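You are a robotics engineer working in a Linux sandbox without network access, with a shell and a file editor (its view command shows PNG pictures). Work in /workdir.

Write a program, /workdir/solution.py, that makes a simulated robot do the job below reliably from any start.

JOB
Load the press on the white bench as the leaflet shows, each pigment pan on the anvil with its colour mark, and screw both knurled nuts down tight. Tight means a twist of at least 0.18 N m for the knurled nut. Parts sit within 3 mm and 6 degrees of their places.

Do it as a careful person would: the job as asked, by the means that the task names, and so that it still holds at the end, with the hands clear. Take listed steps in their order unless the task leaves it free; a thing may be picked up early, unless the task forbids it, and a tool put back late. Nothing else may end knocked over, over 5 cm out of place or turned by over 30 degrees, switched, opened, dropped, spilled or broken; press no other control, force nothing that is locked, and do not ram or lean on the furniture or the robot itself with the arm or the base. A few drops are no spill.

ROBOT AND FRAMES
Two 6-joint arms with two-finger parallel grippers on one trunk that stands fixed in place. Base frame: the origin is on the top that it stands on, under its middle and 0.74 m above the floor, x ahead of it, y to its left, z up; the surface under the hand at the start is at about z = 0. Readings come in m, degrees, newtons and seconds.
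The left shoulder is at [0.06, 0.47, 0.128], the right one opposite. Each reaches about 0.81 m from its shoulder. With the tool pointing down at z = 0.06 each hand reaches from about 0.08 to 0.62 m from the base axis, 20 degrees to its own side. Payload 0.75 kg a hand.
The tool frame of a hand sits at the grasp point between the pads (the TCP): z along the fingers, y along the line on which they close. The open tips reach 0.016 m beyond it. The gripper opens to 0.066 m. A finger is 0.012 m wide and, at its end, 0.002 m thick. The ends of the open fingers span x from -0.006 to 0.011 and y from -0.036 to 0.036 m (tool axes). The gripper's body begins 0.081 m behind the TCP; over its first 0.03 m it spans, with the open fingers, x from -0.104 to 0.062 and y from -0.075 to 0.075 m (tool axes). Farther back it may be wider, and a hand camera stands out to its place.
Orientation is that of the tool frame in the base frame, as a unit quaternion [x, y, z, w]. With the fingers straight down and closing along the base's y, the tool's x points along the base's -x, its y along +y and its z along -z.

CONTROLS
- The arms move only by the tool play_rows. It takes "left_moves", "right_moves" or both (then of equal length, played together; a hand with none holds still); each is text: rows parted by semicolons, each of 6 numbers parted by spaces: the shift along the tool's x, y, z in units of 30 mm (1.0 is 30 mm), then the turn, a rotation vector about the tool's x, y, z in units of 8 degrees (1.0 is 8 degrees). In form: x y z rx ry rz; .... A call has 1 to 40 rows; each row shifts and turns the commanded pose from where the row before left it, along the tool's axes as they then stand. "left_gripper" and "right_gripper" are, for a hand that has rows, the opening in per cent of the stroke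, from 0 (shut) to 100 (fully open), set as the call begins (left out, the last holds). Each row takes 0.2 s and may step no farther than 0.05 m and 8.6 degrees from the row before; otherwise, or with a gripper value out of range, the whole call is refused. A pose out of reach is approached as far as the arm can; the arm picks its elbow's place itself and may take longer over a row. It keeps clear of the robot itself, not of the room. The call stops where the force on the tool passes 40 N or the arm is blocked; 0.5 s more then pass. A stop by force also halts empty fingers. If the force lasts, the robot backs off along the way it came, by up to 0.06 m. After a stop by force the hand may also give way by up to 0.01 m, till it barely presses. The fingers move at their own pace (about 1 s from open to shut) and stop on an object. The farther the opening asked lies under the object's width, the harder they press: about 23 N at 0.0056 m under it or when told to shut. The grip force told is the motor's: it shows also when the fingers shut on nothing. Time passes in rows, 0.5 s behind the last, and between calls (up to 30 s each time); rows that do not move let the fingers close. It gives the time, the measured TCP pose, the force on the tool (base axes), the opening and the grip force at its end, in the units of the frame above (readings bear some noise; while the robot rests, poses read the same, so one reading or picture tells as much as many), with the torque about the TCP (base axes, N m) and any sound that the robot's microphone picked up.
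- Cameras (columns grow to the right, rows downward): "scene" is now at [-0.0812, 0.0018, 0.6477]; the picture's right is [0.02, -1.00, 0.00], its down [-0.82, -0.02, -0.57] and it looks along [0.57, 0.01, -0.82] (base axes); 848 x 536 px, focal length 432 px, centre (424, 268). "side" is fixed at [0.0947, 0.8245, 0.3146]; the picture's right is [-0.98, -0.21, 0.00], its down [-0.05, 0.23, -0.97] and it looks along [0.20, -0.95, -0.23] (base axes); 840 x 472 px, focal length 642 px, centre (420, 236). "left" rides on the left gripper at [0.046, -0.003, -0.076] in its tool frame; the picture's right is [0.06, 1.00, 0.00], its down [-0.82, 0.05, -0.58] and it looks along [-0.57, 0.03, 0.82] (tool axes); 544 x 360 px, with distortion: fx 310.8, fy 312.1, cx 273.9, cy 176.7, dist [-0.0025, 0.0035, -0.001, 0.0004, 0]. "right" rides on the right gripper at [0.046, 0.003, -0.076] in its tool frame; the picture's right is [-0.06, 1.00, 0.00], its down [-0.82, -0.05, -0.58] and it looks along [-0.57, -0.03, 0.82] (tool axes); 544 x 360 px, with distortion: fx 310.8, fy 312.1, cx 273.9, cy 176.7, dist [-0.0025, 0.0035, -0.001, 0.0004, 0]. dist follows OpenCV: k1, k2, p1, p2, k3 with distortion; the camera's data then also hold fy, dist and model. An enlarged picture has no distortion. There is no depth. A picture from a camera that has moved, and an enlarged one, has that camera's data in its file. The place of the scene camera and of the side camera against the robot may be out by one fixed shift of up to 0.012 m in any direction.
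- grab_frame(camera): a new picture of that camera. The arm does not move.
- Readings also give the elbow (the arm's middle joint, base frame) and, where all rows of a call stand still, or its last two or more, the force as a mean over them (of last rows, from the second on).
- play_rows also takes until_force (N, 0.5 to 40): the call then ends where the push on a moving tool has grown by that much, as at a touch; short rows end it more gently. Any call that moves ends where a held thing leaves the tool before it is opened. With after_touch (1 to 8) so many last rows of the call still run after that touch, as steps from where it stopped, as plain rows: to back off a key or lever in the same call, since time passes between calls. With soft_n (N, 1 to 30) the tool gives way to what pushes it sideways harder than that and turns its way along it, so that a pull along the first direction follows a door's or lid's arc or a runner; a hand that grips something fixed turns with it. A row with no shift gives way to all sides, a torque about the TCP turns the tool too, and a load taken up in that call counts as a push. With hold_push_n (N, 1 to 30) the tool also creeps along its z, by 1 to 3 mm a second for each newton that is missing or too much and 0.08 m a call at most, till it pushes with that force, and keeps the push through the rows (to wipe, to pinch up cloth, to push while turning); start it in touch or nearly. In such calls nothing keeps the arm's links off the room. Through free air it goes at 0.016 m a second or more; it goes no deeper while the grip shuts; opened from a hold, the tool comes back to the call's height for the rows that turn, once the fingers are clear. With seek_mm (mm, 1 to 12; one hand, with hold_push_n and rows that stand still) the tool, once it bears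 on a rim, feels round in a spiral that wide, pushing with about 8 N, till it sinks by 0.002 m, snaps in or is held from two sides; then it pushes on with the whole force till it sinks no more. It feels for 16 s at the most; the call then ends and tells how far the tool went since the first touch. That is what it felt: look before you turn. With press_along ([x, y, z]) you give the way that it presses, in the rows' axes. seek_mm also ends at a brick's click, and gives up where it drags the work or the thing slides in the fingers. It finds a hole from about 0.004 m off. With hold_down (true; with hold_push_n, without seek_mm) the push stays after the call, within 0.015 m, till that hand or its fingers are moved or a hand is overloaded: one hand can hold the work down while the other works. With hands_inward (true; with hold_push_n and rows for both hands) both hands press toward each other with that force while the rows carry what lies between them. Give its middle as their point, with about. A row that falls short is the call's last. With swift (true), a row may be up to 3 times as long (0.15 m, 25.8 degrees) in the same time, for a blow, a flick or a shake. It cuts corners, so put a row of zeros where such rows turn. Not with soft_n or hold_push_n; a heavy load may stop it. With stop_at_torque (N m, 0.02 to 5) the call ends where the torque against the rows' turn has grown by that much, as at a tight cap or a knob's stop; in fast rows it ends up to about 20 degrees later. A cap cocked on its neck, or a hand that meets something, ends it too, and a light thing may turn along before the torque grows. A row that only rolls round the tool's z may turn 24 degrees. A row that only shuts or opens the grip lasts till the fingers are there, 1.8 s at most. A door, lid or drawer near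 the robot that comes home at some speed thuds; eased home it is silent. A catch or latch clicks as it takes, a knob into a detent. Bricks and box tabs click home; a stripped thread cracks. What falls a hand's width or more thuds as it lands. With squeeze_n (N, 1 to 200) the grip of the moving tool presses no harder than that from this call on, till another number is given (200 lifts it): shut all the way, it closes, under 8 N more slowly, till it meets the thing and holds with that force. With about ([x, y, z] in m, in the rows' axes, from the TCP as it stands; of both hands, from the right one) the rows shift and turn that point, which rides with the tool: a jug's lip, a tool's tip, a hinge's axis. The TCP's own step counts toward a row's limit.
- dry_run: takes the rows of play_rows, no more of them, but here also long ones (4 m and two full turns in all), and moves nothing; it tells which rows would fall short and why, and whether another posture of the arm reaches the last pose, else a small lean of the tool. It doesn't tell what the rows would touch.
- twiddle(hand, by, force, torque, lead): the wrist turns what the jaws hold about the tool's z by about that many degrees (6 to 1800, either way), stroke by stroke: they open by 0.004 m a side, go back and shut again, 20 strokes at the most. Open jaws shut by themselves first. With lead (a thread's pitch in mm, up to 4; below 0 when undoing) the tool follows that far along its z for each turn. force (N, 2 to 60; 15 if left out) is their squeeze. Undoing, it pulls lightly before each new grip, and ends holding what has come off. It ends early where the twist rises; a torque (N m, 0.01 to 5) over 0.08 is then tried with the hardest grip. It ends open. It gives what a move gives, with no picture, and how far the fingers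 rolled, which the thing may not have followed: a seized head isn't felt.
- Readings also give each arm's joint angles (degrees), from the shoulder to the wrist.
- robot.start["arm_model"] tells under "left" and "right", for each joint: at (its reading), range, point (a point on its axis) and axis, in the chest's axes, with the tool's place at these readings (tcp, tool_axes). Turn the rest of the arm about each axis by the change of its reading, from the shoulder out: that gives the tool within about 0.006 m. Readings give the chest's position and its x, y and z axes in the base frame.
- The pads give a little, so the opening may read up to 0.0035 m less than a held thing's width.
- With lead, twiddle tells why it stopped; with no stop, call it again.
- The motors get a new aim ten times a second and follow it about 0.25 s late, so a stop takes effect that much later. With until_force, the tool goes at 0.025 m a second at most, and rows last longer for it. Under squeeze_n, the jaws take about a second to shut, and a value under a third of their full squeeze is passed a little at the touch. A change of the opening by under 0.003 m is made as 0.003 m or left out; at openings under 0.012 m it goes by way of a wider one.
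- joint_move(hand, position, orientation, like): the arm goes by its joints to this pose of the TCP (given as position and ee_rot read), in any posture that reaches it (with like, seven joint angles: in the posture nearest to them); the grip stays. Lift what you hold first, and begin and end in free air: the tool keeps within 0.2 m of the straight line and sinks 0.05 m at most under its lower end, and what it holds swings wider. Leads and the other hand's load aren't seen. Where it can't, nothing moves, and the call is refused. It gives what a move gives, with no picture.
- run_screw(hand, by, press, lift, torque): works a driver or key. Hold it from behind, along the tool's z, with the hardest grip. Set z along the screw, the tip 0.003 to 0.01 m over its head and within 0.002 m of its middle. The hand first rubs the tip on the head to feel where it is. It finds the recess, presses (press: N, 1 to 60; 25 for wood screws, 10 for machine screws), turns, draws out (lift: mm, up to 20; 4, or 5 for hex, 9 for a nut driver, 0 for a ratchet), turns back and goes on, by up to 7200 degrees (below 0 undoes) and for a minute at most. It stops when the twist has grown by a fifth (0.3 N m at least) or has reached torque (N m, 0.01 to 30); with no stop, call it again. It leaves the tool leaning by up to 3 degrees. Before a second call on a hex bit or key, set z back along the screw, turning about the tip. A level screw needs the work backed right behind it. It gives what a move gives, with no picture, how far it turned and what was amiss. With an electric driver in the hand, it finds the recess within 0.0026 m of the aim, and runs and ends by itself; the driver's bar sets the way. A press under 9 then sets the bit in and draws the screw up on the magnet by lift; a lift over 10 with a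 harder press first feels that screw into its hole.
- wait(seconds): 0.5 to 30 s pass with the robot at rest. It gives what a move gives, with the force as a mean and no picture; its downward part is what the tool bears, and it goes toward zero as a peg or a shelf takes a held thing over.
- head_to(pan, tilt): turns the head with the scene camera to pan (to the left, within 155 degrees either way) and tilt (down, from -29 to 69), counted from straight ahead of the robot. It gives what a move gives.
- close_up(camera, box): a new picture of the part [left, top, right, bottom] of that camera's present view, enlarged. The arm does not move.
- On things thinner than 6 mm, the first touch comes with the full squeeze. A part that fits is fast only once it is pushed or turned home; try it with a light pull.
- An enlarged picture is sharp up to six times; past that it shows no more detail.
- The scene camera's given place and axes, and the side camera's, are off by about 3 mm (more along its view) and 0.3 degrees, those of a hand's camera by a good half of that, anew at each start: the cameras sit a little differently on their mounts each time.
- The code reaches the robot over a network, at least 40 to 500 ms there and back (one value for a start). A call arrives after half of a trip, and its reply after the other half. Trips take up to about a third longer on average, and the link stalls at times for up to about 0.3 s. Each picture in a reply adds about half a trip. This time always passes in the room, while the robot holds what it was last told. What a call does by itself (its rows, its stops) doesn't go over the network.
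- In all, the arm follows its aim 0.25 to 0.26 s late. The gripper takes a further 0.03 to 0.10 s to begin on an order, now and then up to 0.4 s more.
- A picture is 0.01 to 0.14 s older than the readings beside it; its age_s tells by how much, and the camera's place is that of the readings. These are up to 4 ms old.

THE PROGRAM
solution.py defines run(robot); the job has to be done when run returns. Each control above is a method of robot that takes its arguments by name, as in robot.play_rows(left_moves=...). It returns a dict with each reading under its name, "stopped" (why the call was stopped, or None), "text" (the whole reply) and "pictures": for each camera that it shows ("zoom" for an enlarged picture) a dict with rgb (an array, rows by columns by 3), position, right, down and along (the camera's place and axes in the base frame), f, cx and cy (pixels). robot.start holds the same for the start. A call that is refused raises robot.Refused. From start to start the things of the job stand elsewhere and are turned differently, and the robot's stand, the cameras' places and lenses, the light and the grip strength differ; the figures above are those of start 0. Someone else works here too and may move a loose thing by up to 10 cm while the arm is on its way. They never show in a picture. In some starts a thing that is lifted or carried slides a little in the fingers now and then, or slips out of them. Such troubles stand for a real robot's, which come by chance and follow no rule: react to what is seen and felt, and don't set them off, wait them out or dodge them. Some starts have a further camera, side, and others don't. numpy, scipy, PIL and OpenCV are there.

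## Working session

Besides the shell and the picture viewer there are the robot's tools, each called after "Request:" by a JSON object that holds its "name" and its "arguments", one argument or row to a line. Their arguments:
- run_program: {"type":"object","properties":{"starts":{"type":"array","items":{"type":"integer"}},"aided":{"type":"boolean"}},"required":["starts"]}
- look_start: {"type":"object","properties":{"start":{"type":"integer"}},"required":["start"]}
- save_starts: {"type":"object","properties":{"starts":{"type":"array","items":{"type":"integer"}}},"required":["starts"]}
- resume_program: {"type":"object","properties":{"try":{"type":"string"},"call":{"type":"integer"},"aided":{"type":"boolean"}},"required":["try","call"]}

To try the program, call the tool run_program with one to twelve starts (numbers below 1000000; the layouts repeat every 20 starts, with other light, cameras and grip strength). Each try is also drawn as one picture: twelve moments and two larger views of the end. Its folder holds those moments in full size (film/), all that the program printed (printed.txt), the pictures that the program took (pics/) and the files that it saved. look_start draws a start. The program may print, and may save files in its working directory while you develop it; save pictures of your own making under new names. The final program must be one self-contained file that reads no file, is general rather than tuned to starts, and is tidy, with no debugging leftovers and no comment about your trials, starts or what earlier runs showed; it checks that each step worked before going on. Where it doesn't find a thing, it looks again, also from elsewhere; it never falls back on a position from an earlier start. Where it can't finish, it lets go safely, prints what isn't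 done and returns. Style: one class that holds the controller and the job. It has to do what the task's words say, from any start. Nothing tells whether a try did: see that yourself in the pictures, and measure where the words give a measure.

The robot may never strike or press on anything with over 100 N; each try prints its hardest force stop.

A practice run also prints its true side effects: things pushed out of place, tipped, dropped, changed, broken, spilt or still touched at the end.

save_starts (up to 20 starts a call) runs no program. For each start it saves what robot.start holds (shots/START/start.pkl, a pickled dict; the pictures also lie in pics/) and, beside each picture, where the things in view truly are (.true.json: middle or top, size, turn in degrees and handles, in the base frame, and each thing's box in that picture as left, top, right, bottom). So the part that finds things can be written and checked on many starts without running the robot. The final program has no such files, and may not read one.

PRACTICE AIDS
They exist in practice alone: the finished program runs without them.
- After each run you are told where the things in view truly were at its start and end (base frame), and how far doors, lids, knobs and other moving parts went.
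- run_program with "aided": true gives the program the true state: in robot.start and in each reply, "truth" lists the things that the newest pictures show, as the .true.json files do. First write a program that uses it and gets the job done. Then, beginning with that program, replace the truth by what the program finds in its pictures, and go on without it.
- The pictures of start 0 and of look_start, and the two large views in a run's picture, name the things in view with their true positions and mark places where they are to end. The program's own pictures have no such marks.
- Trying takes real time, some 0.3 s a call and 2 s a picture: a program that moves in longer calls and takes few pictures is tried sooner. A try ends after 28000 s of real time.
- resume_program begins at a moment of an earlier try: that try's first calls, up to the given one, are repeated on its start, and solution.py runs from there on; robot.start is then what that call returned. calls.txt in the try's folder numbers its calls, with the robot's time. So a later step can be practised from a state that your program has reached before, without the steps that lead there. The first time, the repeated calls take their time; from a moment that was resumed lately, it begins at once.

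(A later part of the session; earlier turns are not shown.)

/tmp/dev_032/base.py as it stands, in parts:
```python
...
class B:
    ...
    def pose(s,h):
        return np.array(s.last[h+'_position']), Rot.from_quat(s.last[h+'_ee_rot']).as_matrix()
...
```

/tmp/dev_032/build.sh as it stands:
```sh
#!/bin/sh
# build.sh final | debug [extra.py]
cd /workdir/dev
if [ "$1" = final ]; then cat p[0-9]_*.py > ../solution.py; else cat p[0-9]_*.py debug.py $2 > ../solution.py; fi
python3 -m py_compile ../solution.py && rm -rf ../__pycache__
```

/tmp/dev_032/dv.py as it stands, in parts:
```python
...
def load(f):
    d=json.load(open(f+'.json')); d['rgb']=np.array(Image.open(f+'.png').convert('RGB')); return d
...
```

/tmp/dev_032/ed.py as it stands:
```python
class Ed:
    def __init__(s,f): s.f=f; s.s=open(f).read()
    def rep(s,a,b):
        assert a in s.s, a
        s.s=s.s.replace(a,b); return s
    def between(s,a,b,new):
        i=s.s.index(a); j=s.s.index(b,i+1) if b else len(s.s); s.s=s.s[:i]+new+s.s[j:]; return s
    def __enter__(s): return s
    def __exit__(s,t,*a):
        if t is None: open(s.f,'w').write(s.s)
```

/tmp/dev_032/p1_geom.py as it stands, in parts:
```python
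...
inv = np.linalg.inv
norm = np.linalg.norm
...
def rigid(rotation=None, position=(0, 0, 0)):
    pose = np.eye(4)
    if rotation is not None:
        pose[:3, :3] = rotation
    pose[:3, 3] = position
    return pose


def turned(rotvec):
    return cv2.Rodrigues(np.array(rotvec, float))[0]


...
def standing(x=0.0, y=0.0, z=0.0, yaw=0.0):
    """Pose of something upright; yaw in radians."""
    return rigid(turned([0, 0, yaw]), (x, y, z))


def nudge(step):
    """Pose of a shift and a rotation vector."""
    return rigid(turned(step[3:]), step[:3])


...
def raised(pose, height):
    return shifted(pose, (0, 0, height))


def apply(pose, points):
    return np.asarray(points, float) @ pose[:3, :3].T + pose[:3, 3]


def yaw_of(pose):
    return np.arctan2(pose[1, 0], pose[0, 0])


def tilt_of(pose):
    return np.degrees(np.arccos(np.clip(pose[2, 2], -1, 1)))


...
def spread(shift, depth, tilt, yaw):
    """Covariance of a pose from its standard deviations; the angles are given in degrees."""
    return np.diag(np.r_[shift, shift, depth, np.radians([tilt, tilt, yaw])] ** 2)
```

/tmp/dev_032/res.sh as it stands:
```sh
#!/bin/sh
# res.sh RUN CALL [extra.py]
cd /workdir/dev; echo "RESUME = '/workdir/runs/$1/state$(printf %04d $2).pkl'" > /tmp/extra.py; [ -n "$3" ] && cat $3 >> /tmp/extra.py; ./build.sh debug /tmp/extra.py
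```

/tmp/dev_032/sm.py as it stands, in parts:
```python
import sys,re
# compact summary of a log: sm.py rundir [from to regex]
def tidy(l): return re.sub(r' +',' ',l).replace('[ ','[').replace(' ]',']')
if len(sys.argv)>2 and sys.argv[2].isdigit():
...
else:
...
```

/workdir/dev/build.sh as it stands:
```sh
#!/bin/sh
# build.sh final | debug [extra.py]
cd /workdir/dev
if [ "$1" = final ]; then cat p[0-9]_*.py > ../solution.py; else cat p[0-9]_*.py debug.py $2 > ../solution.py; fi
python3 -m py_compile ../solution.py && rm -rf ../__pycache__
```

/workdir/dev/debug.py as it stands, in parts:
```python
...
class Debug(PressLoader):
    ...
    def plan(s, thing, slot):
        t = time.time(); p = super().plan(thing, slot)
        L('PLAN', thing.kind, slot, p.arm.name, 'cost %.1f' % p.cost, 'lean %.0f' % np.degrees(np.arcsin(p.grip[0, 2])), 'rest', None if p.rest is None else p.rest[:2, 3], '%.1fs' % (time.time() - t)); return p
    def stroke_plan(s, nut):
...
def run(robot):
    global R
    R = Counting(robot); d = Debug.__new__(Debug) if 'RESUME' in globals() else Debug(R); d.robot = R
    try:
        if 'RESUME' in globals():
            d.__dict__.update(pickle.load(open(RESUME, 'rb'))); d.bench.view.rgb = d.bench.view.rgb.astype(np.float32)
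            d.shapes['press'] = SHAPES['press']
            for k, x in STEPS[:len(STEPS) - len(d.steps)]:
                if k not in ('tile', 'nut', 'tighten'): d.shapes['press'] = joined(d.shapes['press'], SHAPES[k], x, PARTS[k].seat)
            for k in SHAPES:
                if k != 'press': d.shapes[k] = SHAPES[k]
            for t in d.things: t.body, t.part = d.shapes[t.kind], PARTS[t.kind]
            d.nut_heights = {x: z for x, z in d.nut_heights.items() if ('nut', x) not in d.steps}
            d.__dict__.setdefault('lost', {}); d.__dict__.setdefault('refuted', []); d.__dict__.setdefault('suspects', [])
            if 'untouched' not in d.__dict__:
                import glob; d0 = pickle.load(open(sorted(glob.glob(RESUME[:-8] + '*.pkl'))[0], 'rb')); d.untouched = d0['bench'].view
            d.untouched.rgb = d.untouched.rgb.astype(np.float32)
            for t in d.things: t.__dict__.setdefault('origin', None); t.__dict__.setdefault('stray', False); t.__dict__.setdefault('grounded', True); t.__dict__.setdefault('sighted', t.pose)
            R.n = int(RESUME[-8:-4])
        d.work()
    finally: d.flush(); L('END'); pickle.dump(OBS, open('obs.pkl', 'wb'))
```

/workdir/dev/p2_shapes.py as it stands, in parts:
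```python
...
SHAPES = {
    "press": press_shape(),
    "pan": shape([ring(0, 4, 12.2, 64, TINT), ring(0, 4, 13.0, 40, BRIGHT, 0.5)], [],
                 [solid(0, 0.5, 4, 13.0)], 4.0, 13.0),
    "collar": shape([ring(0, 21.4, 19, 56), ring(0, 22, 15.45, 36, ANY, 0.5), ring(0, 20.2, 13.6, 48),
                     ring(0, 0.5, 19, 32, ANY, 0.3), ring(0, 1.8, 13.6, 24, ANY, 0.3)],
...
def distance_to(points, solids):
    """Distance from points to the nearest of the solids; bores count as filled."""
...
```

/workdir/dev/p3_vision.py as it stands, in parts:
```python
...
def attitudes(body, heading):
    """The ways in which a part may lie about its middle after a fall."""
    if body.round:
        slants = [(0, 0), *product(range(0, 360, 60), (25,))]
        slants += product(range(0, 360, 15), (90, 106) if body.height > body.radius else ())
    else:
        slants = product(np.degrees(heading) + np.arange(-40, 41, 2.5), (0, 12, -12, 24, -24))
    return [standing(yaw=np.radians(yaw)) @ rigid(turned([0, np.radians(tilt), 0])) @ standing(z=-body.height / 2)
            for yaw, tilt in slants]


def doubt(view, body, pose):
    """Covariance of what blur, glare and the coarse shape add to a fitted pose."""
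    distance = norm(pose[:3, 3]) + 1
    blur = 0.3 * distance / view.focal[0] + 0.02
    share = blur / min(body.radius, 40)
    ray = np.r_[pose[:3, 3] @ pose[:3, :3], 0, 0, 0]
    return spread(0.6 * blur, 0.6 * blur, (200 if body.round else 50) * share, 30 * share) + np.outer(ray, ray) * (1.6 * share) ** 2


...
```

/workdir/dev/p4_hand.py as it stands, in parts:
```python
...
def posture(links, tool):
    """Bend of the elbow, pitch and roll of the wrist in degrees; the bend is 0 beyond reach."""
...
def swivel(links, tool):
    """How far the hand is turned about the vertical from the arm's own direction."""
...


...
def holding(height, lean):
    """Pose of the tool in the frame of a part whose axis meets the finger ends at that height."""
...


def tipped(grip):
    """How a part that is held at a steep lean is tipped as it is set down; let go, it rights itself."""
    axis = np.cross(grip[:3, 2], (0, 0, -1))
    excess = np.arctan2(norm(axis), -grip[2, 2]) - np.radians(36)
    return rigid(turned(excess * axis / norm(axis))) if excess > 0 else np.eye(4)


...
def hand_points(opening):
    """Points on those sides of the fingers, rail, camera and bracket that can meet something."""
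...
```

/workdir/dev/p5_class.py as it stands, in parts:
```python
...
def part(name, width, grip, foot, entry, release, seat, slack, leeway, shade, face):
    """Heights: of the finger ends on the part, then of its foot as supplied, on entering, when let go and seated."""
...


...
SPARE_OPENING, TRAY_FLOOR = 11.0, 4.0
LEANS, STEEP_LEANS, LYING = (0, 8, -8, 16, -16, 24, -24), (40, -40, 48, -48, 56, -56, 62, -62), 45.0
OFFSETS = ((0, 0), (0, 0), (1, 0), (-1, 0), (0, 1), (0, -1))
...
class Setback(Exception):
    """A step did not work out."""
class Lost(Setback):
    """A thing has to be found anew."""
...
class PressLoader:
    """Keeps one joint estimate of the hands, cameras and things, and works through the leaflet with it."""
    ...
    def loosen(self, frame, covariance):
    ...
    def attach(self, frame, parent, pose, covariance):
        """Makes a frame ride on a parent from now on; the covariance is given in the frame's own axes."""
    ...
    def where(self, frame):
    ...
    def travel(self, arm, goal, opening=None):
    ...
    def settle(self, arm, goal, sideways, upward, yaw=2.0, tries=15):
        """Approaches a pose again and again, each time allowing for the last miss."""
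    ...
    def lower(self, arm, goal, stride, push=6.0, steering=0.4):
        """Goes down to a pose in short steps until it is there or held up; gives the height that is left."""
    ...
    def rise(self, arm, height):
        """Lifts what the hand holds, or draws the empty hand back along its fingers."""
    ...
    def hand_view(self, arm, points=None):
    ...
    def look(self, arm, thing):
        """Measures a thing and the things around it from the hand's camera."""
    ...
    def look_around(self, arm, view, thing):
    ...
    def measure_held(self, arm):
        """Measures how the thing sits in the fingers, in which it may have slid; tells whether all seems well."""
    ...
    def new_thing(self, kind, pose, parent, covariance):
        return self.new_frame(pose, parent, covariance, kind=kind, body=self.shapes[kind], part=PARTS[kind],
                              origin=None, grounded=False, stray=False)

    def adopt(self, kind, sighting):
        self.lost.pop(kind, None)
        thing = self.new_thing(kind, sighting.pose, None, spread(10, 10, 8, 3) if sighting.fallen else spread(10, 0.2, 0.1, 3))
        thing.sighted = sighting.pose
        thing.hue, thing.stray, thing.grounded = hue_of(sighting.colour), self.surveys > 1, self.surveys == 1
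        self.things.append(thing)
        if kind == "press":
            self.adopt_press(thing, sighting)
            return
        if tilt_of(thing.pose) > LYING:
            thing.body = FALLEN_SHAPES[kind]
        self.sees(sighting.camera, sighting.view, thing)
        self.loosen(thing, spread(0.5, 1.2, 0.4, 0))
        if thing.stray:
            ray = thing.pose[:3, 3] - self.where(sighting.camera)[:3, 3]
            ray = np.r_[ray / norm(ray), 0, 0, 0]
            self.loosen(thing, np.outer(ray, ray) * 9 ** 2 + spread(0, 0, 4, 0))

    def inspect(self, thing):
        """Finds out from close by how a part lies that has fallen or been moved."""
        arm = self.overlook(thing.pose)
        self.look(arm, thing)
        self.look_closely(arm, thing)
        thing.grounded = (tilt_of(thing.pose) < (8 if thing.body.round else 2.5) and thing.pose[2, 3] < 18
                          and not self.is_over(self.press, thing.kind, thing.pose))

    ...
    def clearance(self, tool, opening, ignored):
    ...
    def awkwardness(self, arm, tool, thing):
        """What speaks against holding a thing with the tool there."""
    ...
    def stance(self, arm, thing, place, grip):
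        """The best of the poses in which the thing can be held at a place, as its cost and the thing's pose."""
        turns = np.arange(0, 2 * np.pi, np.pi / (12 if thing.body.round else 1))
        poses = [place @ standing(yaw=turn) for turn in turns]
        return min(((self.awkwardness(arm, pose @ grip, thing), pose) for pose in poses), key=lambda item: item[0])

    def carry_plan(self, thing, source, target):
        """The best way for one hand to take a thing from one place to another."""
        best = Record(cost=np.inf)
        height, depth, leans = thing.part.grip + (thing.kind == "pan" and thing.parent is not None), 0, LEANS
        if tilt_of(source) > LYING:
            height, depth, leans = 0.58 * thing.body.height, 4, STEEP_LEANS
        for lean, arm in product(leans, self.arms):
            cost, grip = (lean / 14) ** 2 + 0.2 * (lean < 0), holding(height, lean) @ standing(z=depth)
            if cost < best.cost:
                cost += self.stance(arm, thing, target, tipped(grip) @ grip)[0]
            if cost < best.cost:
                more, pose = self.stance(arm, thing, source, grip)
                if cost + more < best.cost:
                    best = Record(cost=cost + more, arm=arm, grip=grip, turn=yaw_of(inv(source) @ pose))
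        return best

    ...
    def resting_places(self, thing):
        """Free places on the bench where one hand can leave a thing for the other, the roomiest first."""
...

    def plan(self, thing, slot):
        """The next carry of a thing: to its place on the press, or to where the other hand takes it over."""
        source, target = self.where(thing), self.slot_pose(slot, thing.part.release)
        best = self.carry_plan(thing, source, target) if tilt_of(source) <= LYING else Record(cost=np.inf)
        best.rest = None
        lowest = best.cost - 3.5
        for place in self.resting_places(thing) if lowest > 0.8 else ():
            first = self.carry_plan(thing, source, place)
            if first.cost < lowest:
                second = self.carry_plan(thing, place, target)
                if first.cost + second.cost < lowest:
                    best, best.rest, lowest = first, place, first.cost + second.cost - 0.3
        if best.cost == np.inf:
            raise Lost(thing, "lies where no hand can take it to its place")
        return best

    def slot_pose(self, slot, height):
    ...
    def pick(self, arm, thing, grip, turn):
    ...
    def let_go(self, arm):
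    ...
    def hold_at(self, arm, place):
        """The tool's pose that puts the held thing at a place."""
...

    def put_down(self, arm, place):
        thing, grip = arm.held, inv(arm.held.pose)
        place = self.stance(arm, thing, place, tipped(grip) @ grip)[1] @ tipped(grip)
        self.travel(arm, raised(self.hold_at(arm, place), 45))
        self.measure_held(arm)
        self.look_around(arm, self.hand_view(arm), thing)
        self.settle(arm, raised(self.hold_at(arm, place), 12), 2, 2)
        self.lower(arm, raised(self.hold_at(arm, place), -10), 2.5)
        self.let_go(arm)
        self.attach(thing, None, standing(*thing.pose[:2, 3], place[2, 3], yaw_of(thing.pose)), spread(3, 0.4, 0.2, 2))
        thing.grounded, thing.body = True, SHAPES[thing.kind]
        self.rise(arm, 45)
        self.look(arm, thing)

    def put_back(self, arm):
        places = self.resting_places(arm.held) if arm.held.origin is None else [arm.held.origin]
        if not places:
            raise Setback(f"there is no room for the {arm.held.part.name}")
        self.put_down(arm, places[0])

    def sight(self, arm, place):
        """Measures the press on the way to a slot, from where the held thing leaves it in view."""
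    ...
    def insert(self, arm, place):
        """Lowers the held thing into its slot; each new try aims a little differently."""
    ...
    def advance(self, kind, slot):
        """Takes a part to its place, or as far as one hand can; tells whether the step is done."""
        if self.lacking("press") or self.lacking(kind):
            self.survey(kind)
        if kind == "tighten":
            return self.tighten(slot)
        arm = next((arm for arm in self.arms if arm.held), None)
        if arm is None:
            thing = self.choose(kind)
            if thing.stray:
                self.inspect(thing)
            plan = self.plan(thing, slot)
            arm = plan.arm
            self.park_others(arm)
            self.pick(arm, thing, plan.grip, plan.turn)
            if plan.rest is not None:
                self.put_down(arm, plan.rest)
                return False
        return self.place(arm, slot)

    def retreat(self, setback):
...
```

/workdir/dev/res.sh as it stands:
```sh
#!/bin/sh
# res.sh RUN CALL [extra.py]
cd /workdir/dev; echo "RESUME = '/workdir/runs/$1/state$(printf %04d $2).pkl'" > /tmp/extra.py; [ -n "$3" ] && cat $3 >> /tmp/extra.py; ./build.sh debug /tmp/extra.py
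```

View /tmp/m.png

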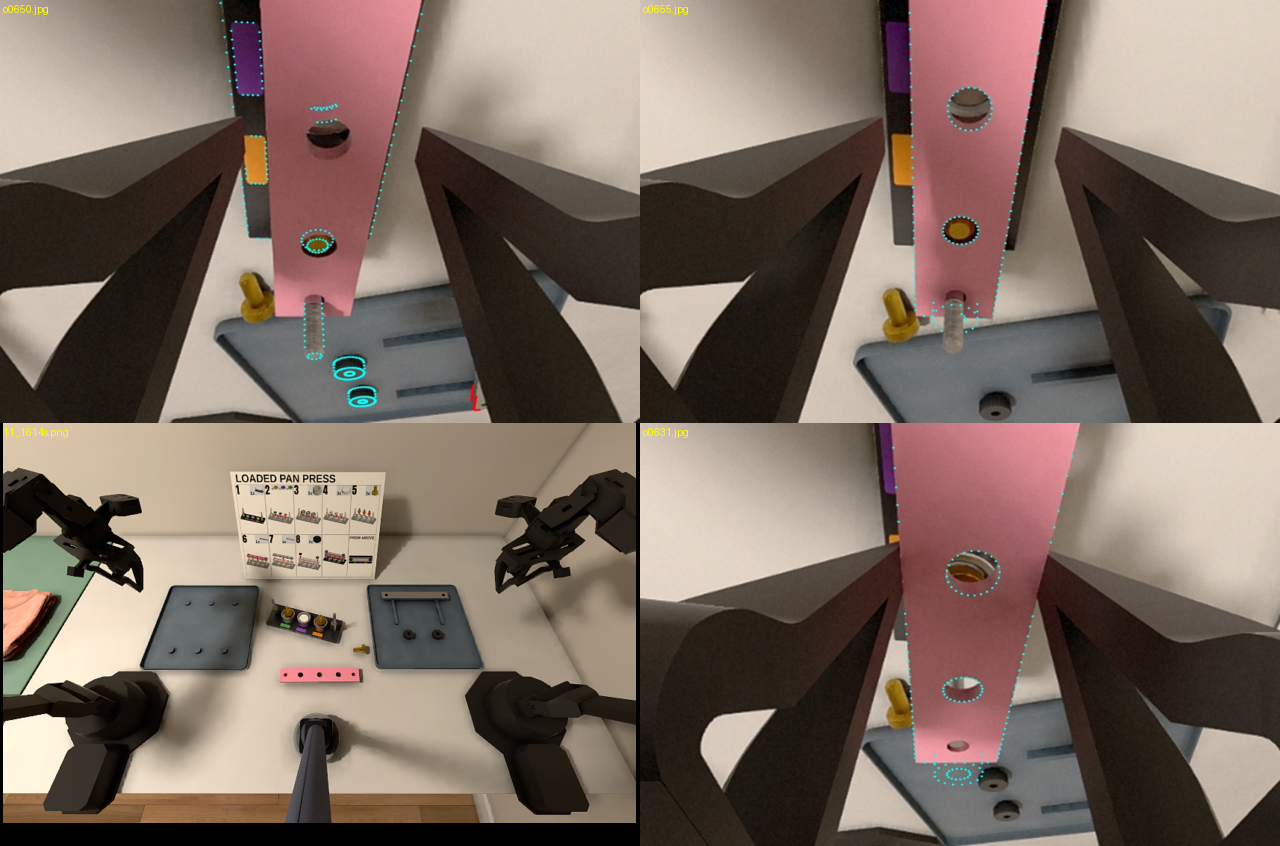

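```bash
cd /workdir/runs; for r in 02[2-9]* 03[0-3]*; do [ -f $r/log.txt ] || continue; echo "$r: $(grep -c 'STEP' $r/log.txt) steps; $(grep -B400 -E 'left the tool|slipped out' $r/log.txt | awk '/ STEP /{k=$3} /left the tool/{printf "%s@%s ", k, $1}')"; done; grep -h "left the tool" -B6 032_start1/log.txt 033_start2/log.txt | cut -c1-130 | head -30
```

```text
022_start5: 1 steps; 
023_start0: 13 steps; plunger@292/558 
023_start6: 15 steps; 
025_start0: 19 steps; collar@96/192 plunger@331/616 tighten@666/1469 
025_start6: 1 steps; 
026_start13: 2 steps; 
026_start16: 2 steps; 
026_start6: 2 steps; 
026_start7: 2 steps; 
027_start13: 17 steps; 
027_start16: 19 steps; tighten@661/1382 nut@741/1534 tighten@812/1795 
027_start6: 19 steps; tighten@530/1212 tighten@642/1575 
027_start7: 19 steps; tighten@976/2013 
028_start7: 1 steps; 
029_start7: 1 steps; 
030_start7: 1 steps; 
031_start13: 19 steps; 
031_start17: 19 steps; tighten@546/1120 
031_start19: 19 steps; tighten@976/2280 
031_start8: 19 steps; pan@65/133 tile@281/535 plunger@392/752 tighten@764/1599 tighten@906/1980 tighten@985/2128 tighten@1015/2186 
032_start1: 13 steps; plate@457/952 plate@478/995 
032_start2: 10 steps; 
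032_start3: 19 steps; tile@244/502 bar@456/890 
032_start4: 19 steps; 
033_start2: 13 steps; tile@280/616 
033_start5: 13 steps; 
453/944       ap z30.2 miss [-0.1 -1.2 -0.   0.1 -0.1 -0.2] bias [ 1.4 -1.   0.2 -0.5 -0.4  0. ] F [0.4 0.2 4.1] w46.8 post [122. 
454/947       ap z30.2 miss [0.4 0.3 0.3 0.  0.1 0.3] bias [ 1.3 -2.1  0.2 -0.4 -0.5 -0.1] F [2.7 0.9 5.5] w46.8 post [122.  47.  
454/947  set_grip 0
456/950       mv 5 z64.0 miss [ 3.1  0.6  2.4 -0.1 -0.3 -0.2] bias [ 1.3 -2.1  0.2 -0.4 -0.5 -0.1] F [-1.  -0.3 -8.3] w35.0 post [
456/950  sight
456/950  travel
457/952 !! play_rows stopped in row 7 (right hand): the held thing left the tool; the commanded pose is now the measured one {}
--
476/991   held [-0.3 -0.3  1.3 -0.3  0.1  0.5]
476/991   look press
477/991    see press ok 0.74/174/17 [ 0.9  0.1 -0.6 -0.2 -0.1 -0.1] sd [1.4 1.4 1.  0.4 0.4 0.3]
477/991    see nut NO 0.13/40/109 [ -7.   64.   36.4 -15.2  11.1  -0.9] sd [1.4 1.  1.9 0.5 0.5 3. ]
477/991   err [ 1.  -5.4 -1.7 -1.9 -0.7  2.8]
477/991  settle 3 2.5
478/995 !! play_rows stopped in row 8 (right hand): the held thing left the tool; the commanded pose is now the measured one {}
--
276/608       ap z30.2 miss [-0.2  0.5 -1.9  0.  -0.1 -0.1] bias [-0.9  2.5 -3.9  1.3  0.   0.1] F [ 1.1 -1.3  3.8] w36.3 post [ 9
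277/611       ap z30.2 miss [-0.4 -0.5 -0.1 -0.2 -0.3 -0.1] bias [-1.   2.7 -4.5  1.3  0.   0.1] F [0.3 0.9 4.1] w36.3 post [ 96. 
277/611  set_grip 0
279/614       mv 5 z65.2 miss [-0.5 -1.6  0.2 -0.1 -0.1  0. ] bias [-1.   2.7 -4.5  1.3  0.   0.1] F [ 0.2 -1.  -6.5] w24.0 post [
279/614  sight
279/614  travel
280/616 !! play_rows stopped in row 5 (left hand): the held thing left the tool; the commanded pose is now the measured one {}
```

```bash
cd /workdir/dev; python3 - <<'E'
from ed import Ed
with Ed('debug.py') as e:
    e.rep("            d.shapes['press'] = SHAPES['press']\n","            if 'HOOK' in globals(): HOOK(d)\n            d.shapes['press'] = SHAPES['press']\n")
E
cat > /tmp/h.py <<'E'
def HOOK(d):
    d.steps.insert(0, ('plunger', 0.0)); d.lost['plunger'] = standing(280, -50, 100); d.surveys += 1
    d.things = [t for t in d.things if t.kind != 'plunger']
_install = Debug.install
def install(s, kind, slot):
    if (kind, slot) != ('plunger', 0.0): raise Setback('test over')
    return _install(s, kind, slot)
Debug.install = install
_choose = Debug.choose
Debug.choose = lambda s, kind: max((t for t in s.things if t.kind == kind), key=lambda t: s.where(t)[1, 3])
E
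./res.sh 033_start2 550 /tmp/h.py
```

```text
(no output)
```

Request:
{"name": "resume_program", "arguments": {
  "try": "runs/033_start2",
  "call": 550
}}

```text
start 2: the program ran to its end; ended at 1639 s after 167 calls; force stops 0; side effects: none; picture: runs/034_start2/film.png
truly, at the start (base frame, m): three pan press middle [0.31, 0.037, 0.046], turned -107.0 degrees; pan of loose green pigment middle [0.222, 0.252, 0.015], turned -90.0 degrees; die collar middle [0.302, 0.395, 0.015], turned -90.0 degrees; pressing tile middle [0.382, 0.395, 0.014], turned -90.0 degrees; brass plunger middle [0.215, -0.234, 0.021], turned -90.0 degrees; pan of loose purple pigment middle [0.222, 0.396, 0.015], turned -90.0 degrees; die collar middle [0.302, 0.323, 0.015], turned -90.0 degrees; pressing tile middle [0.382, 0.323, 0.014], turned -90.0 degrees; brass plunger middle [0.215, -0.294, 0.021], turned -90.0 degrees; pan of loose orange pigment middle [0.222, 0.324, 0.015], turned -90.0 degrees; die collar middle [0.302, 0.251, 0.015], turned -90.0 degrees; pressing tile middle [0.382, 0.251, 0.014], turned -90.0 degrees; brass plunger middle [0.215, -0.354, 0.021], turned -90.0 degrees; guide plate middle [0.332, -0.294, 0.022], turned -90.0 degrees; pressure bar middle [0.4, -0.294, 0.018], turned -90.0 degrees; knurled nut middle [0.268, -0.254, 0.012], turned -90.0 degrees
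truly, at the end (base frame, m): three pan press middle [0.31, 0.037, 0.046], turned -107.0 degrees; pan of loose green pigment middle [0.324, 0.083, 0.024], turned -152.0 degrees; die collar middle [0.297, -0.01, 0.025], turned 179.0 degrees; pressing tile middle [0.296, -0.009, 0.03], turned 165.0 degrees; brass plunger middle [0.324, 0.082, 0.049], turned -109.0 degrees; pan of loose purple pigment middle [0.311, 0.037, 0.024], turned -150.0 degrees; die collar middle [0.311, 0.037, 0.025], turned -32.0 degrees; pressing tile middle [0.311, 0.037, 0.03], turned -110.0 degrees; brass plunger middle [0.224, -0.114, 0.01], turned 21.0 degrees; pan of loose orange pigment middle [0.297, -0.01, 0.024], turned 178.0 degrees; die collar middle [0.324, 0.083, 0.025], turned -127.0 degrees; pressing tile middle [0.323, 0.083, 0.029], turned -153.0 degrees; brass plunger middle [0.215, -0.354, 0.021], turned -90.0 degrees; guide plate middle [0.332, -0.294, 0.022], turned -90.0 degrees; pressure bar middle [0.4, -0.294, 0.018], turned -90.0 degrees; knurled nut middle [0.268, -0.254, 0.012], turned -90.0 degrees
Not finished (the plunger lies where no hand can take it to its place). Still to do: plunger, plunger, guide plate, pressure bar, knurled nut, tightening, knurled nut, tightening, tightening
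```

```bash
cd /workdir/dev; python3 sm.py ../runs/034_start2 550 580 'NOTE|SETB|see plunger' | cut -c1-140 | head -20; cat > t14.py <<'E'
from rp import *
st=pickle.load(open('../runs/034_start2/state0550.pkl','rb'))
s=PressLoader.__new__(PressLoader); s.__dict__.update(st); s.shapes=dict(SHAPES); s.bench.view.rgb=s.bench.view.rgb.astype(np.float32)
for t in s.things: t.body=SHAPES[t.kind]
O=[o for o in pickle.load(open('../runs/034_start2/obs.pkl','rb')) if o['ok'] and tilt_of(o['world'])>60]
src=O[-1]['world']; print(src.round(2))
th=s.new_thing('plunger',src,None,0); s.things.append(th)
print([p[:2,3] for p in s.resting_places(th)])
for arm in s.arms:
  for lean in STEEP_LEANS:
    g=holding(19,lean)@standing(z=4); best=None
    for turn in np.arange(0,2*np.pi,np.pi/12):
        tool=src@standing(yaw=turn)@g; tl=180-tilt_of(tool)
        if best is None or tl<best[0]: best=tl,tool
    tool=best[1]; print(arm.name,lean,'tilt %.0f'%best[0],posture(arm.links,tool).round(),'swivel %.0f'%np.degrees(swivel(arm.links,tool)),'clear %.1f'%s.clearance(tool,23,th),'low %.1f'%apply(tool,hand_points(23))[hand_points(23)[:,2]<-20,2].min(),s.awkwardness(arm,tool,th), s.stance(arm,th,s.resting_places(th)[0],tipped(g)@g)[0])
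E
python3 t14.py
```

```text
556/1183 see plunger ok 0.81/105/0z [0.9 -1. -1.9 -0. 0.2 0.] sd [10.2 10.1 1.4 0.2 0.2 3.]
556/1183 see plunger ok 0.74/95/0z [3.6 -1.8 0.6 -0.2 -0.1 0.1] sd [10.1 10.1 10.1 3.9 8. 7.6]
556/1183 NOTE found [('plunger', [216, -349, 4], 0), ('plunger', [225, -125, 15], 109)]
558/1201 see plunger ok 0.75/81/2 [-4.8 -1.6 -5.8 -0.8 -0.9 0.3] sd [11.6 6.4 3.5 3. 5.2 7.9]
559/1201 see plunger ok 0.58/81/8z [-1.3 -0.5 -0.9 -0.4 -1.6 0.5] sd [1.5 0.4 1. 2.3 3.1 7.4]
559/1201 NOTE lies plunger [226. -125. 14.] tilt 107 on press [184. -33.] False
559/1201 SETBACK the plunger lies where no hand can take it to its place
566/1212 see plunger ok 0.68/92/0z [8.1 -3.6 -0.1 0.4 0.7 -0.2] sd [10.1 10.1 10.1 3.3 8. 7.9]
566/1212 NOTE found [('plunger', [234, -127, -2], 101)]
568/1229 see plunger ok 0.76/79/4 [-19.4 7.6 -2. 2.2 6.8 -0.9] sd [11.8 5.2 0.9 2.6 5.2 8.6]
569/1229 see plunger ok 0.57/83/3z [-2.9 0.2 -1.4 1.8 1.3 -2.7] sd [1.5 0.3 0.8 2.5 3.2 8.3]
569/1229 NOTE lies plunger [227. -124. 13.] tilt 107 on press [183. -33.] False
569/1229 SETBACK the plunger lies where no hand can take it to its place
576/1241 see plunger ok 0.74/95/0z [2.7 -1.3 0.4 -0.1 -0.1 0.1] sd [10.1 10.1 10.1 3.9 8. 7.6]
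576/1241 NOTE found [('plunger', [225, -125, 16], 109)]
578/1257 see plunger ok 0.76/81/1 [0.2 -1.4 -0.9 -1.7 -1.2 0.9] sd [11.4 5.6 1.9 2.9 5.2 7.9]
579/1257 see plunger ok 0.55/81/7z [-1.3 0.3 -0.1 -1. -1.4 1.1] sd [1.3 0.3 0.9 2.3 3.1 7.4]
579/1257 NOTE lies plunger [226. -125. 14.] tilt 107 on press [184. -33.] False
579/1257 SETBACK the plunger lies where no hand can take it to its place
[[  -0.03   -1.     -0.    225.89]
 [  -0.3     0.01    0.95 -126.07]
 [  -0.95    0.03   -0.3    15.93]
 [   0.      0.      0.      1.  ]]
[array([150.,   0.]), array([170.,   0.]), array([150., -25.]), array([150.,  25.])]
left 40 tilt 67 [93. 35. 28.] swivel 163 clear 0.0 low -53.6 inf 0.15485319298954683
left -40 tilt 67 [  92.   35. -151.] swivel -17 clear 0.0 low -16.6 inf 0.17246656324452508
left 48 tilt 59 [90. 25. 43.] swivel 163 clear 0.0 low -33.1 inf 0.15327156319869983
left -48 tilt 59 [  89.   25. -134.] swivel -17 clear 0.0 low -3.3 inf 0.17344907052760292
left 56 tilt 51 [86. 19. 74.] swivel 163 clear 0.0 low -11.8 inf 0.15204705665982074
left -56 tilt 51 [  85.   19. -102.] swivel -17 clear 0.0 low 10.3 inf 0.1966034718648177
left 62 tilt 45 [ 82.  19. 104.] swivel 163 clear 0.0 low 4.5 inf 0.15137054590119564
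left -62 tilt 45 [ 81.  20. -72.] swivel -17 clear -2.9 low 20.5 inf 0.19762234449044125
right 40 tilt 67 [ 29. 136.  23.] swivel 23 clear 0.0 low -53.6 inf 0.15043599941264074
right -40 tilt 67 [  31.  135. -157.] swivel -156 clear 0.0 low -16.6 inf 0.18059367828153303
right 48 tilt 59 [ 38. 126.  20.] swivel 23 clear 0.0 low -33.1 inf 0.14894089322104168
right -48 tilt 59 [  40.  126. -160.] swivel -156 clear 0.0 low -3.3 inf 0.18254890532771478
right 56 tilt 51 [ 46. 117.  19.] swivel 23 clear 0.0 low -11.8 inf 0.14781472809715107
right -56 tilt 51 [  48.  117. -161.] swivel -156 clear 0.0 low 10.3 inf 0.18403952854102393
right 62 tilt 45 [ 52. 110.  18.] swivel 23 clear 0.0 low 4.5 inf 0.14721956247466195
right -62 tilt 45 [  54.  110. -162.] swivel -156 clear -2.9 low 20.5 inf 0.18480995450704393
```

```bash
cd /workdir/dev; python3 - <<'E'
from ed import Ed
with Ed('p4_hand.py') as e:
    e.rep('''    excess = np.arctan2(norm(axis), -grip[2, 2]) - np.radians(36)
''','''    excess = min(np.arctan2(norm(axis), -grip[2, 2]) - np.radians(36), np.radians(28))
''')
    e.rep('''def tipped(grip):''','''def holding_aslant(body, lean):
    """Pose of the tool in the frame of a part that lies on its side."""
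    return holding(0.58 * body.height, lean) @ standing(z=4)


def tipped(grip):''')
with Ed('p1_geom.py') as e:
    e.rep('''def nudge(step):''','''def slanting(position, yaw, tilt):
    """Pose of something that leans towards a heading; angles in radians."""
    return standing(*position, yaw) @ rigid(turned([0, tilt, 0]))


def nudge(step):''')
with Ed('p3_vision.py') as e:
    e.between('    return [standing(yaw=np.radians(yaw)) @ rigid(','def doubt(','''    return [slanting((0, 0, 0), *np.radians(slant)) @ standing(z=-body.height / 2) for slant in slants]


''')
with Ed('p5_class.py') as e:
    e.rep('(40, -40, 48, -48, 56, -56, 62, -62)','(48, -48, 56, -56, 64, -64, 72, -72)')
    e.rep('''np.pi / (12 if thing.body.round else 1))''','''np.pi / (12 if thing.body.round and tilt_of(place) <= LYING else 1))''')
    e.between('''        height, depth, leans = thing.part.grip''','''            if cost < best.cost:
                cost += self.stance(arm, thing, target''','''        height, lying = thing.part.grip + (thing.kind == "pan" and thing.parent is not None), tilt_of(source) > LYING
        for lean, arm in product(STEEP_LEANS if lying else LEANS, self.arms):
            cost, grip = (lean / 14) ** 2 + 0.2 * (lean < 0), holding(height, lean)
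            if lying:
                cost, grip = (abs(lean) + 30 - tilt_of(source)) ** 2 / 200, holding_aslant(thing.body, lean)
''')
    e.between('''    def plan(self, thing, slot):''','''        best.rest = None''','''    def shifting_plan(self, thing, places):
        """How to carry a lying part, as it lies, to where there is room to set it upright."""
        best, source = Record(cost=np.inf), self.where(thing)
        for place, yaw in product(places[:2], np.radians(range(0, 360, 30))):
            laid = slanting(place[:3, 3] + (0, 0, thing.body.radius), yaw, np.radians(tilt_of(source)))
            laid = laid @ standing(z=-thing.body.height / 3)
            later = self.carry_plan(thing, laid, place).cost
            for arm, lean in product(self.arms, (90, -90)) if later < best.cost else ():
                grip = holding_aslant(thing.body, lean)
                (first, pose), (second, rest) = (self.stance(arm, thing, each, grip) for each in (source, laid))
                if first + second + later < best.cost:
                    best = Record(cost=first + second + later, arm=arm, grip=grip, turn=yaw_of(inv(source) @ pose),
                                  rest=rest)
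        return best

    def plan(self, thing, slot):
        """The next carry of a thing: to its place on the press, or to the bench, where it is taken anew."""
        source, target = self.where(thing), self.slot_pose(slot, thing.part.release)
        best = self.carry_plan(thing, source, target) if tilt_of(source) <= LYING else Record(cost=np.inf)
''')
    e.rep('''        if best.cost == np.inf:
            raise Lost(thing, "lies where''','''        if best.cost == np.inf and tilt_of(source) > LYING:
            best = self.shifting_plan(thing, self.resting_places(thing))
        if best.cost == np.inf:
            raise Lost(thing, "lies where''')
    e.rep('''        thing.grounded = (tilt_of(thing.pose) < (8''','''        if tilt_of(thing.pose) > LYING:
            heading = np.arctan2(thing.pose[1, 2], thing.pose[0, 2])
            thing.pose = slanting(thing.pose[:3, 3], heading, np.radians(tilt_of(thing.pose)))
        thing.grounded = (tilt_of(thing.pose) < (8''')
    e.between('''    def put_down(self, arm, place):''','''    def put_back(''','''    def put_down(self, arm, place):
        thing, grip, lying = arm.held, inv(arm.held.pose), tilt_of(place) > LYING
        if not lying:
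            place = self.stance(arm, thing, place, tipped(grip) @ grip)[1] @ tipped(grip)
            place = raised(place, thing.body.radius * sin(np.radians(tilt_of(place))))
        self.travel(arm, raised(self.hold_at(arm, place), 45))
        self.measure_held(arm)
        self.look_around(arm, self.hand_view(arm), thing)
        self.settle(arm, raised(self.hold_at(arm, place), 12), 2, 2)
        self.lower(arm, raised(self.hold_at(arm, place), -10), 2.5)
        self.let_go(arm)
        if lying:
            self.loosen(thing, spread(3, 1, 3, 3))
        else:
            self.attach(thing, None, standing(*thing.pose[:2, 3], level, yaw_of(thing.pose)), spread(3, 0.4, 0.2, 2))
            thing.body = SHAPES[thing.kind]
        thing.grounded, thing.stray = not lying, lying
        self.rise(arm, 45)
        self.look(arm, thing)

''')
    e.rep('''        thing, grip, lying = arm.held, inv(arm.held.pose), tilt_of(place) > LYING
''','''        thing, grip, level, lying = arm.held, inv(arm.held.pose), place[2, 3], tilt_of(place) > LYING
''')
E
cat > t14.py <<'E'
from rp import *
st=pickle.load(open('../runs/034_start2/state0550.pkl','rb'))
s=PressLoader.__new__(PressLoader); s.__dict__.update(st); s.shapes=dict(SHAPES); s.bench.view.rgb=s.bench.view.rgb.astype(np.float32)
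for t in s.things: t.body=SHAPES[t.kind]
rng=np.random.default_rng(int(sys.argv[1])); kind=sys.argv[2]
for k in range(7):
    src=slanting((226,-125,13),np.pi/2,np.radians(107))
    while k or sys.argv[1]!='0':
        src=slanting((rng.uniform(170,400),rng.uniform(-300,50) *(1 if kind=='plunger' else -1),SHAPES[kind].radius),rng.uniform(0,6.3),np.radians(107 if kind=='plunger' else 90))
        if min(distance_to(apply(inv(s.where(t)),src[None,:3,3]),t.body.solids)[0] for t in s.things)>32: break
    th=s.new_thing(kind,src,None,0); s.things.append(th); t=time.time()
    try: p=s.plan(th,0); print(src[:2,3].round(),p.arm.name,'%.1f'%p.cost,'lean %.0f'%np.degrees(np.arctan2(p.grip[0,2],-p.grip[2,2])),p.rest[:2,3].round(),'%.0f'%tilt_of(p.rest),'%.1fs'%(time.time()-t))
    except Setback as e: print(src[:2,3].round(),e,'%.1fs'%(time.time()-t))
    s.things.pop()
E
python3 t14.py 0 plunger > /tmp/a1 & python3 t14.py 1 plunger > /tmp/a2 & python3 t14.py 2 collar > /tmp/a3; wait; cat /tmp/a[1-3]; nproc
```

```text
[ 226. -125.] left 1.5 lean -90 [145.  -9.] 107 9.7s
[174. -15.] right 0.9 lean -72 [150.   0.] 0 1.7s
[385. -14.] the plunger lies where no hand can take it to its place 6.2s
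[210.   2.] right 0.5 lean -72 [150.   0.] 0 1.2s
[ 239. -152.] right 0.6 lean 72 [150.   0.] 0 1.1s
[199. -65.] right 0.7 lean -90 [145.   9.] 107 6.0s
[396. -60.] right 0.8 lean -90 [145.   9.] 107 6.1s
[ 360. -157.] the plunger lies where no hand can take it to its place 9.7s
[176. -36.] right 0.8 lean -72 [150.   0.] 0 1.8s
[ 217. -208.] right 0.9 lean 72 [150.   0.] 0 1.4s
[ 234. -130.] right 0.7 lean 72 [150.   0.] 0 1.2s
[391. -46.] right 1.5 lean -72 [150.   0.] 0 1.2s
[349. -85.] right 0.5 lean 72 [150.   0.] 0 1.2s
[ 179. -115.] right 0.7 lean -72 [150.   0.] 0 1.2s
[230. 196.] left 0.3 lean 64 [150.   0.] 0 1.8s
[191.  90.] left 0.3 lean 64 [150.   0.] 0 1.5s
[213. 281.] left 0.4 lean 56 [150.   0.] 0 1.6s
[260. 234.] left 0.9 lean -72 [150.   0.] 0 2.1s
[330. 262.] left 0.3 lean 56 [150.   0.] 0 1.7s
[216. -10.] right 0.5 lean -64 [150.   0.] 0 1.5s
[248. 117.] left 0.6 lean 56 [150.   0.] 0 1.6s
2
```

```bash
cd /workdir/dev; python3 - <<'E'
from ed import Ed
with Ed('p5_class.py') as e:
    e.rep('''            if plan.rest is not None:
                self.put_down(arm, plan.rest)
                return False
        return self.place(arm, slot)
''','''            thing.passing, thing.origin = plan.rest is not None, thing.origin if plan.rest is None else plan.rest
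        if arm.held.passing:
            self.put_back(arm)
            return False
        return self.place(arm, slot)
''')
    e.rep('''            self.pick(arm, thing, plan.grip, plan.turn)
            thing.passing, thing.origin = plan.rest is not None, thing.origin if plan.rest is None else plan.rest
''','''            thing.rest = plan.rest
            self.pick(arm, thing, plan.grip, plan.turn)
''')
    e.rep('''        if arm.held.passing:
            self.put_back(arm)
''','''        if arm.held.rest is not None:
            self.put_back(arm)
''')
    e.rep('''        places = self.resting_places(arm.held) if arm.held.origin is None else [arm.held.origin]
''','''        """Sets the held part down where it was meant to rest, where it was taken, or else where there is room."""
        places = [place for place in (arm.held.rest, arm.held.origin) if place is not None] or self.resting_places(arm.held)
''')
    e.rep('origin=None, grounded=False','origin=None, rest=None, grounded=False')
with Ed('debug.py') as e:
    e.rep("t.__dict__.setdefault('origin', None);","t.__dict__.setdefault('origin', None); t.__dict__.setdefault('rest', None);")
    e.rep("'lean %.0f' % np.degrees(np.arcsin(p.grip[0, 2])), 'rest'","'lean %.0f' % np.degrees(np.arctan2(p.grip[0, 2], -p.grip[2, 2])), 'rest'")
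E
./res.sh 033_start2 550 /tmp/h.py
```

```text
(no output)
```

Request:
{"name": "resume_program", "arguments": {
  "try": "runs/033_start2",
  "call": 550
}}

```text
start 2: the program ran to its end; ended at 1415 s after 97 calls; force stops 0; side effects: none; picture: runs/035_start2/film.png
truly, at the start (base frame, m): three pan press middle [0.31, 0.037, 0.046], turned -107.0 degrees; pan of loose green pigment middle [0.222, 0.252, 0.015], turned -90.0 degrees; die collar middle [0.302, 0.395, 0.015], turned -90.0 degrees; pressing tile middle [0.382, 0.395, 0.014], turned -90.0 degrees; brass plunger middle [0.215, -0.234, 0.021], turned -90.0 degrees; pan of loose purple pigment middle [0.222, 0.396, 0.015], turned -90.0 degrees; die collar middle [0.302, 0.323, 0.015], turned -90.0 degrees; pressing tile middle [0.382, 0.323, 0.014], turned -90.0 degrees; brass plunger middle [0.215, -0.294, 0.021], turned -90.0 degrees; pan of loose orange pigment middle [0.222, 0.324, 0.015], turned -90.0 degrees; die collar middle [0.302, 0.251, 0.015], turned -90.0 degrees; pressing tile middle [0.382, 0.251, 0.014], turned -90.0 degrees; brass plunger middle [0.215, -0.354, 0.021], turned -90.0 degrees; guide plate middle [0.332, -0.294, 0.022], turned -90.0 degrees; pressure bar middle [0.4, -0.294, 0.018], turned -90.0 degrees; knurled nut middle [0.268, -0.254, 0.012], turned -90.0 degrees
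truly, at the end (base frame, m): three pan press middle [0.31, 0.037, 0.046], turned -107.0 degrees; die collar middle [0.297, -0.01, 0.025], turned 179.0 degrees; pressing tile middle [0.296, -0.009, 0.03], turned 165.0 degrees; brass plunger middle [0.324, 0.082, 0.049], turned -109.0 degrees; pan of loose purple pigment middle [0.311, 0.037, 0.024], turned -150.0 degrees; die collar middle [0.311, 0.037, 0.025], turned -32.0 degrees; pressing tile middle [0.311, 0.037, 0.029], turned -110.0 degrees; brass plunger middle [0.31, 0.036, 0.049], turned 115.0 degrees; die collar middle [0.324, 0.083, 0.025], turned -127.0 degrees; brass plunger middle [0.215, -0.354, 0.021], turned -90.0 degrees; guide plate middle [0.332, -0.294, 0.022], turned -90.0 degrees; pressure bar middle [0.4, -0.294, 0.018], turned -90.0 degrees; knurled nut middle [0.268, -0.254, 0.012], turned -90.0 degrees; knurled nut middle [0.268, -0.334, 0.012], turned -90.0 degrees; left press part tray middle [0.307, 0.323, 0.007], turned -90.0 degrees; right press part tray middle [0.31, -0.294, 0.007], turned -90.0 degrees
Not finished (test over). Still to do: plunger, guide plate, pressure bar, knurled nut, tightening, knurled nut, tightening, tightening
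```

```bash
cd /workdir/dev; python3 sm.py ../runs/035_start2 | cut -c1-170
```

```text
== ../runs/035_start2
 | 550 plunger
    556/1183 NOTE found [('plunger', [216, -349, 4], 0), ('plunger', [225, -125, 15], 109)]
    559/1199 NOTE lies plunger [226. -125. 14.] tilt 107 on press [184. -33.] False
    l-90 REST
    594/1292 NOTE lies plunger [150. -15. 14.] tilt 107 on press [102. -137.] False
    l-72 REST l0 [0.1 -0.5 -0.1] t0.2
    647/1415 END
   
```

```bash
cd /workdir/dev; ./build.sh debug; rm -rf /tmp/dev_036; cp -r /workdir/dev /tmp/dev_036
```

```text
(no output)
```

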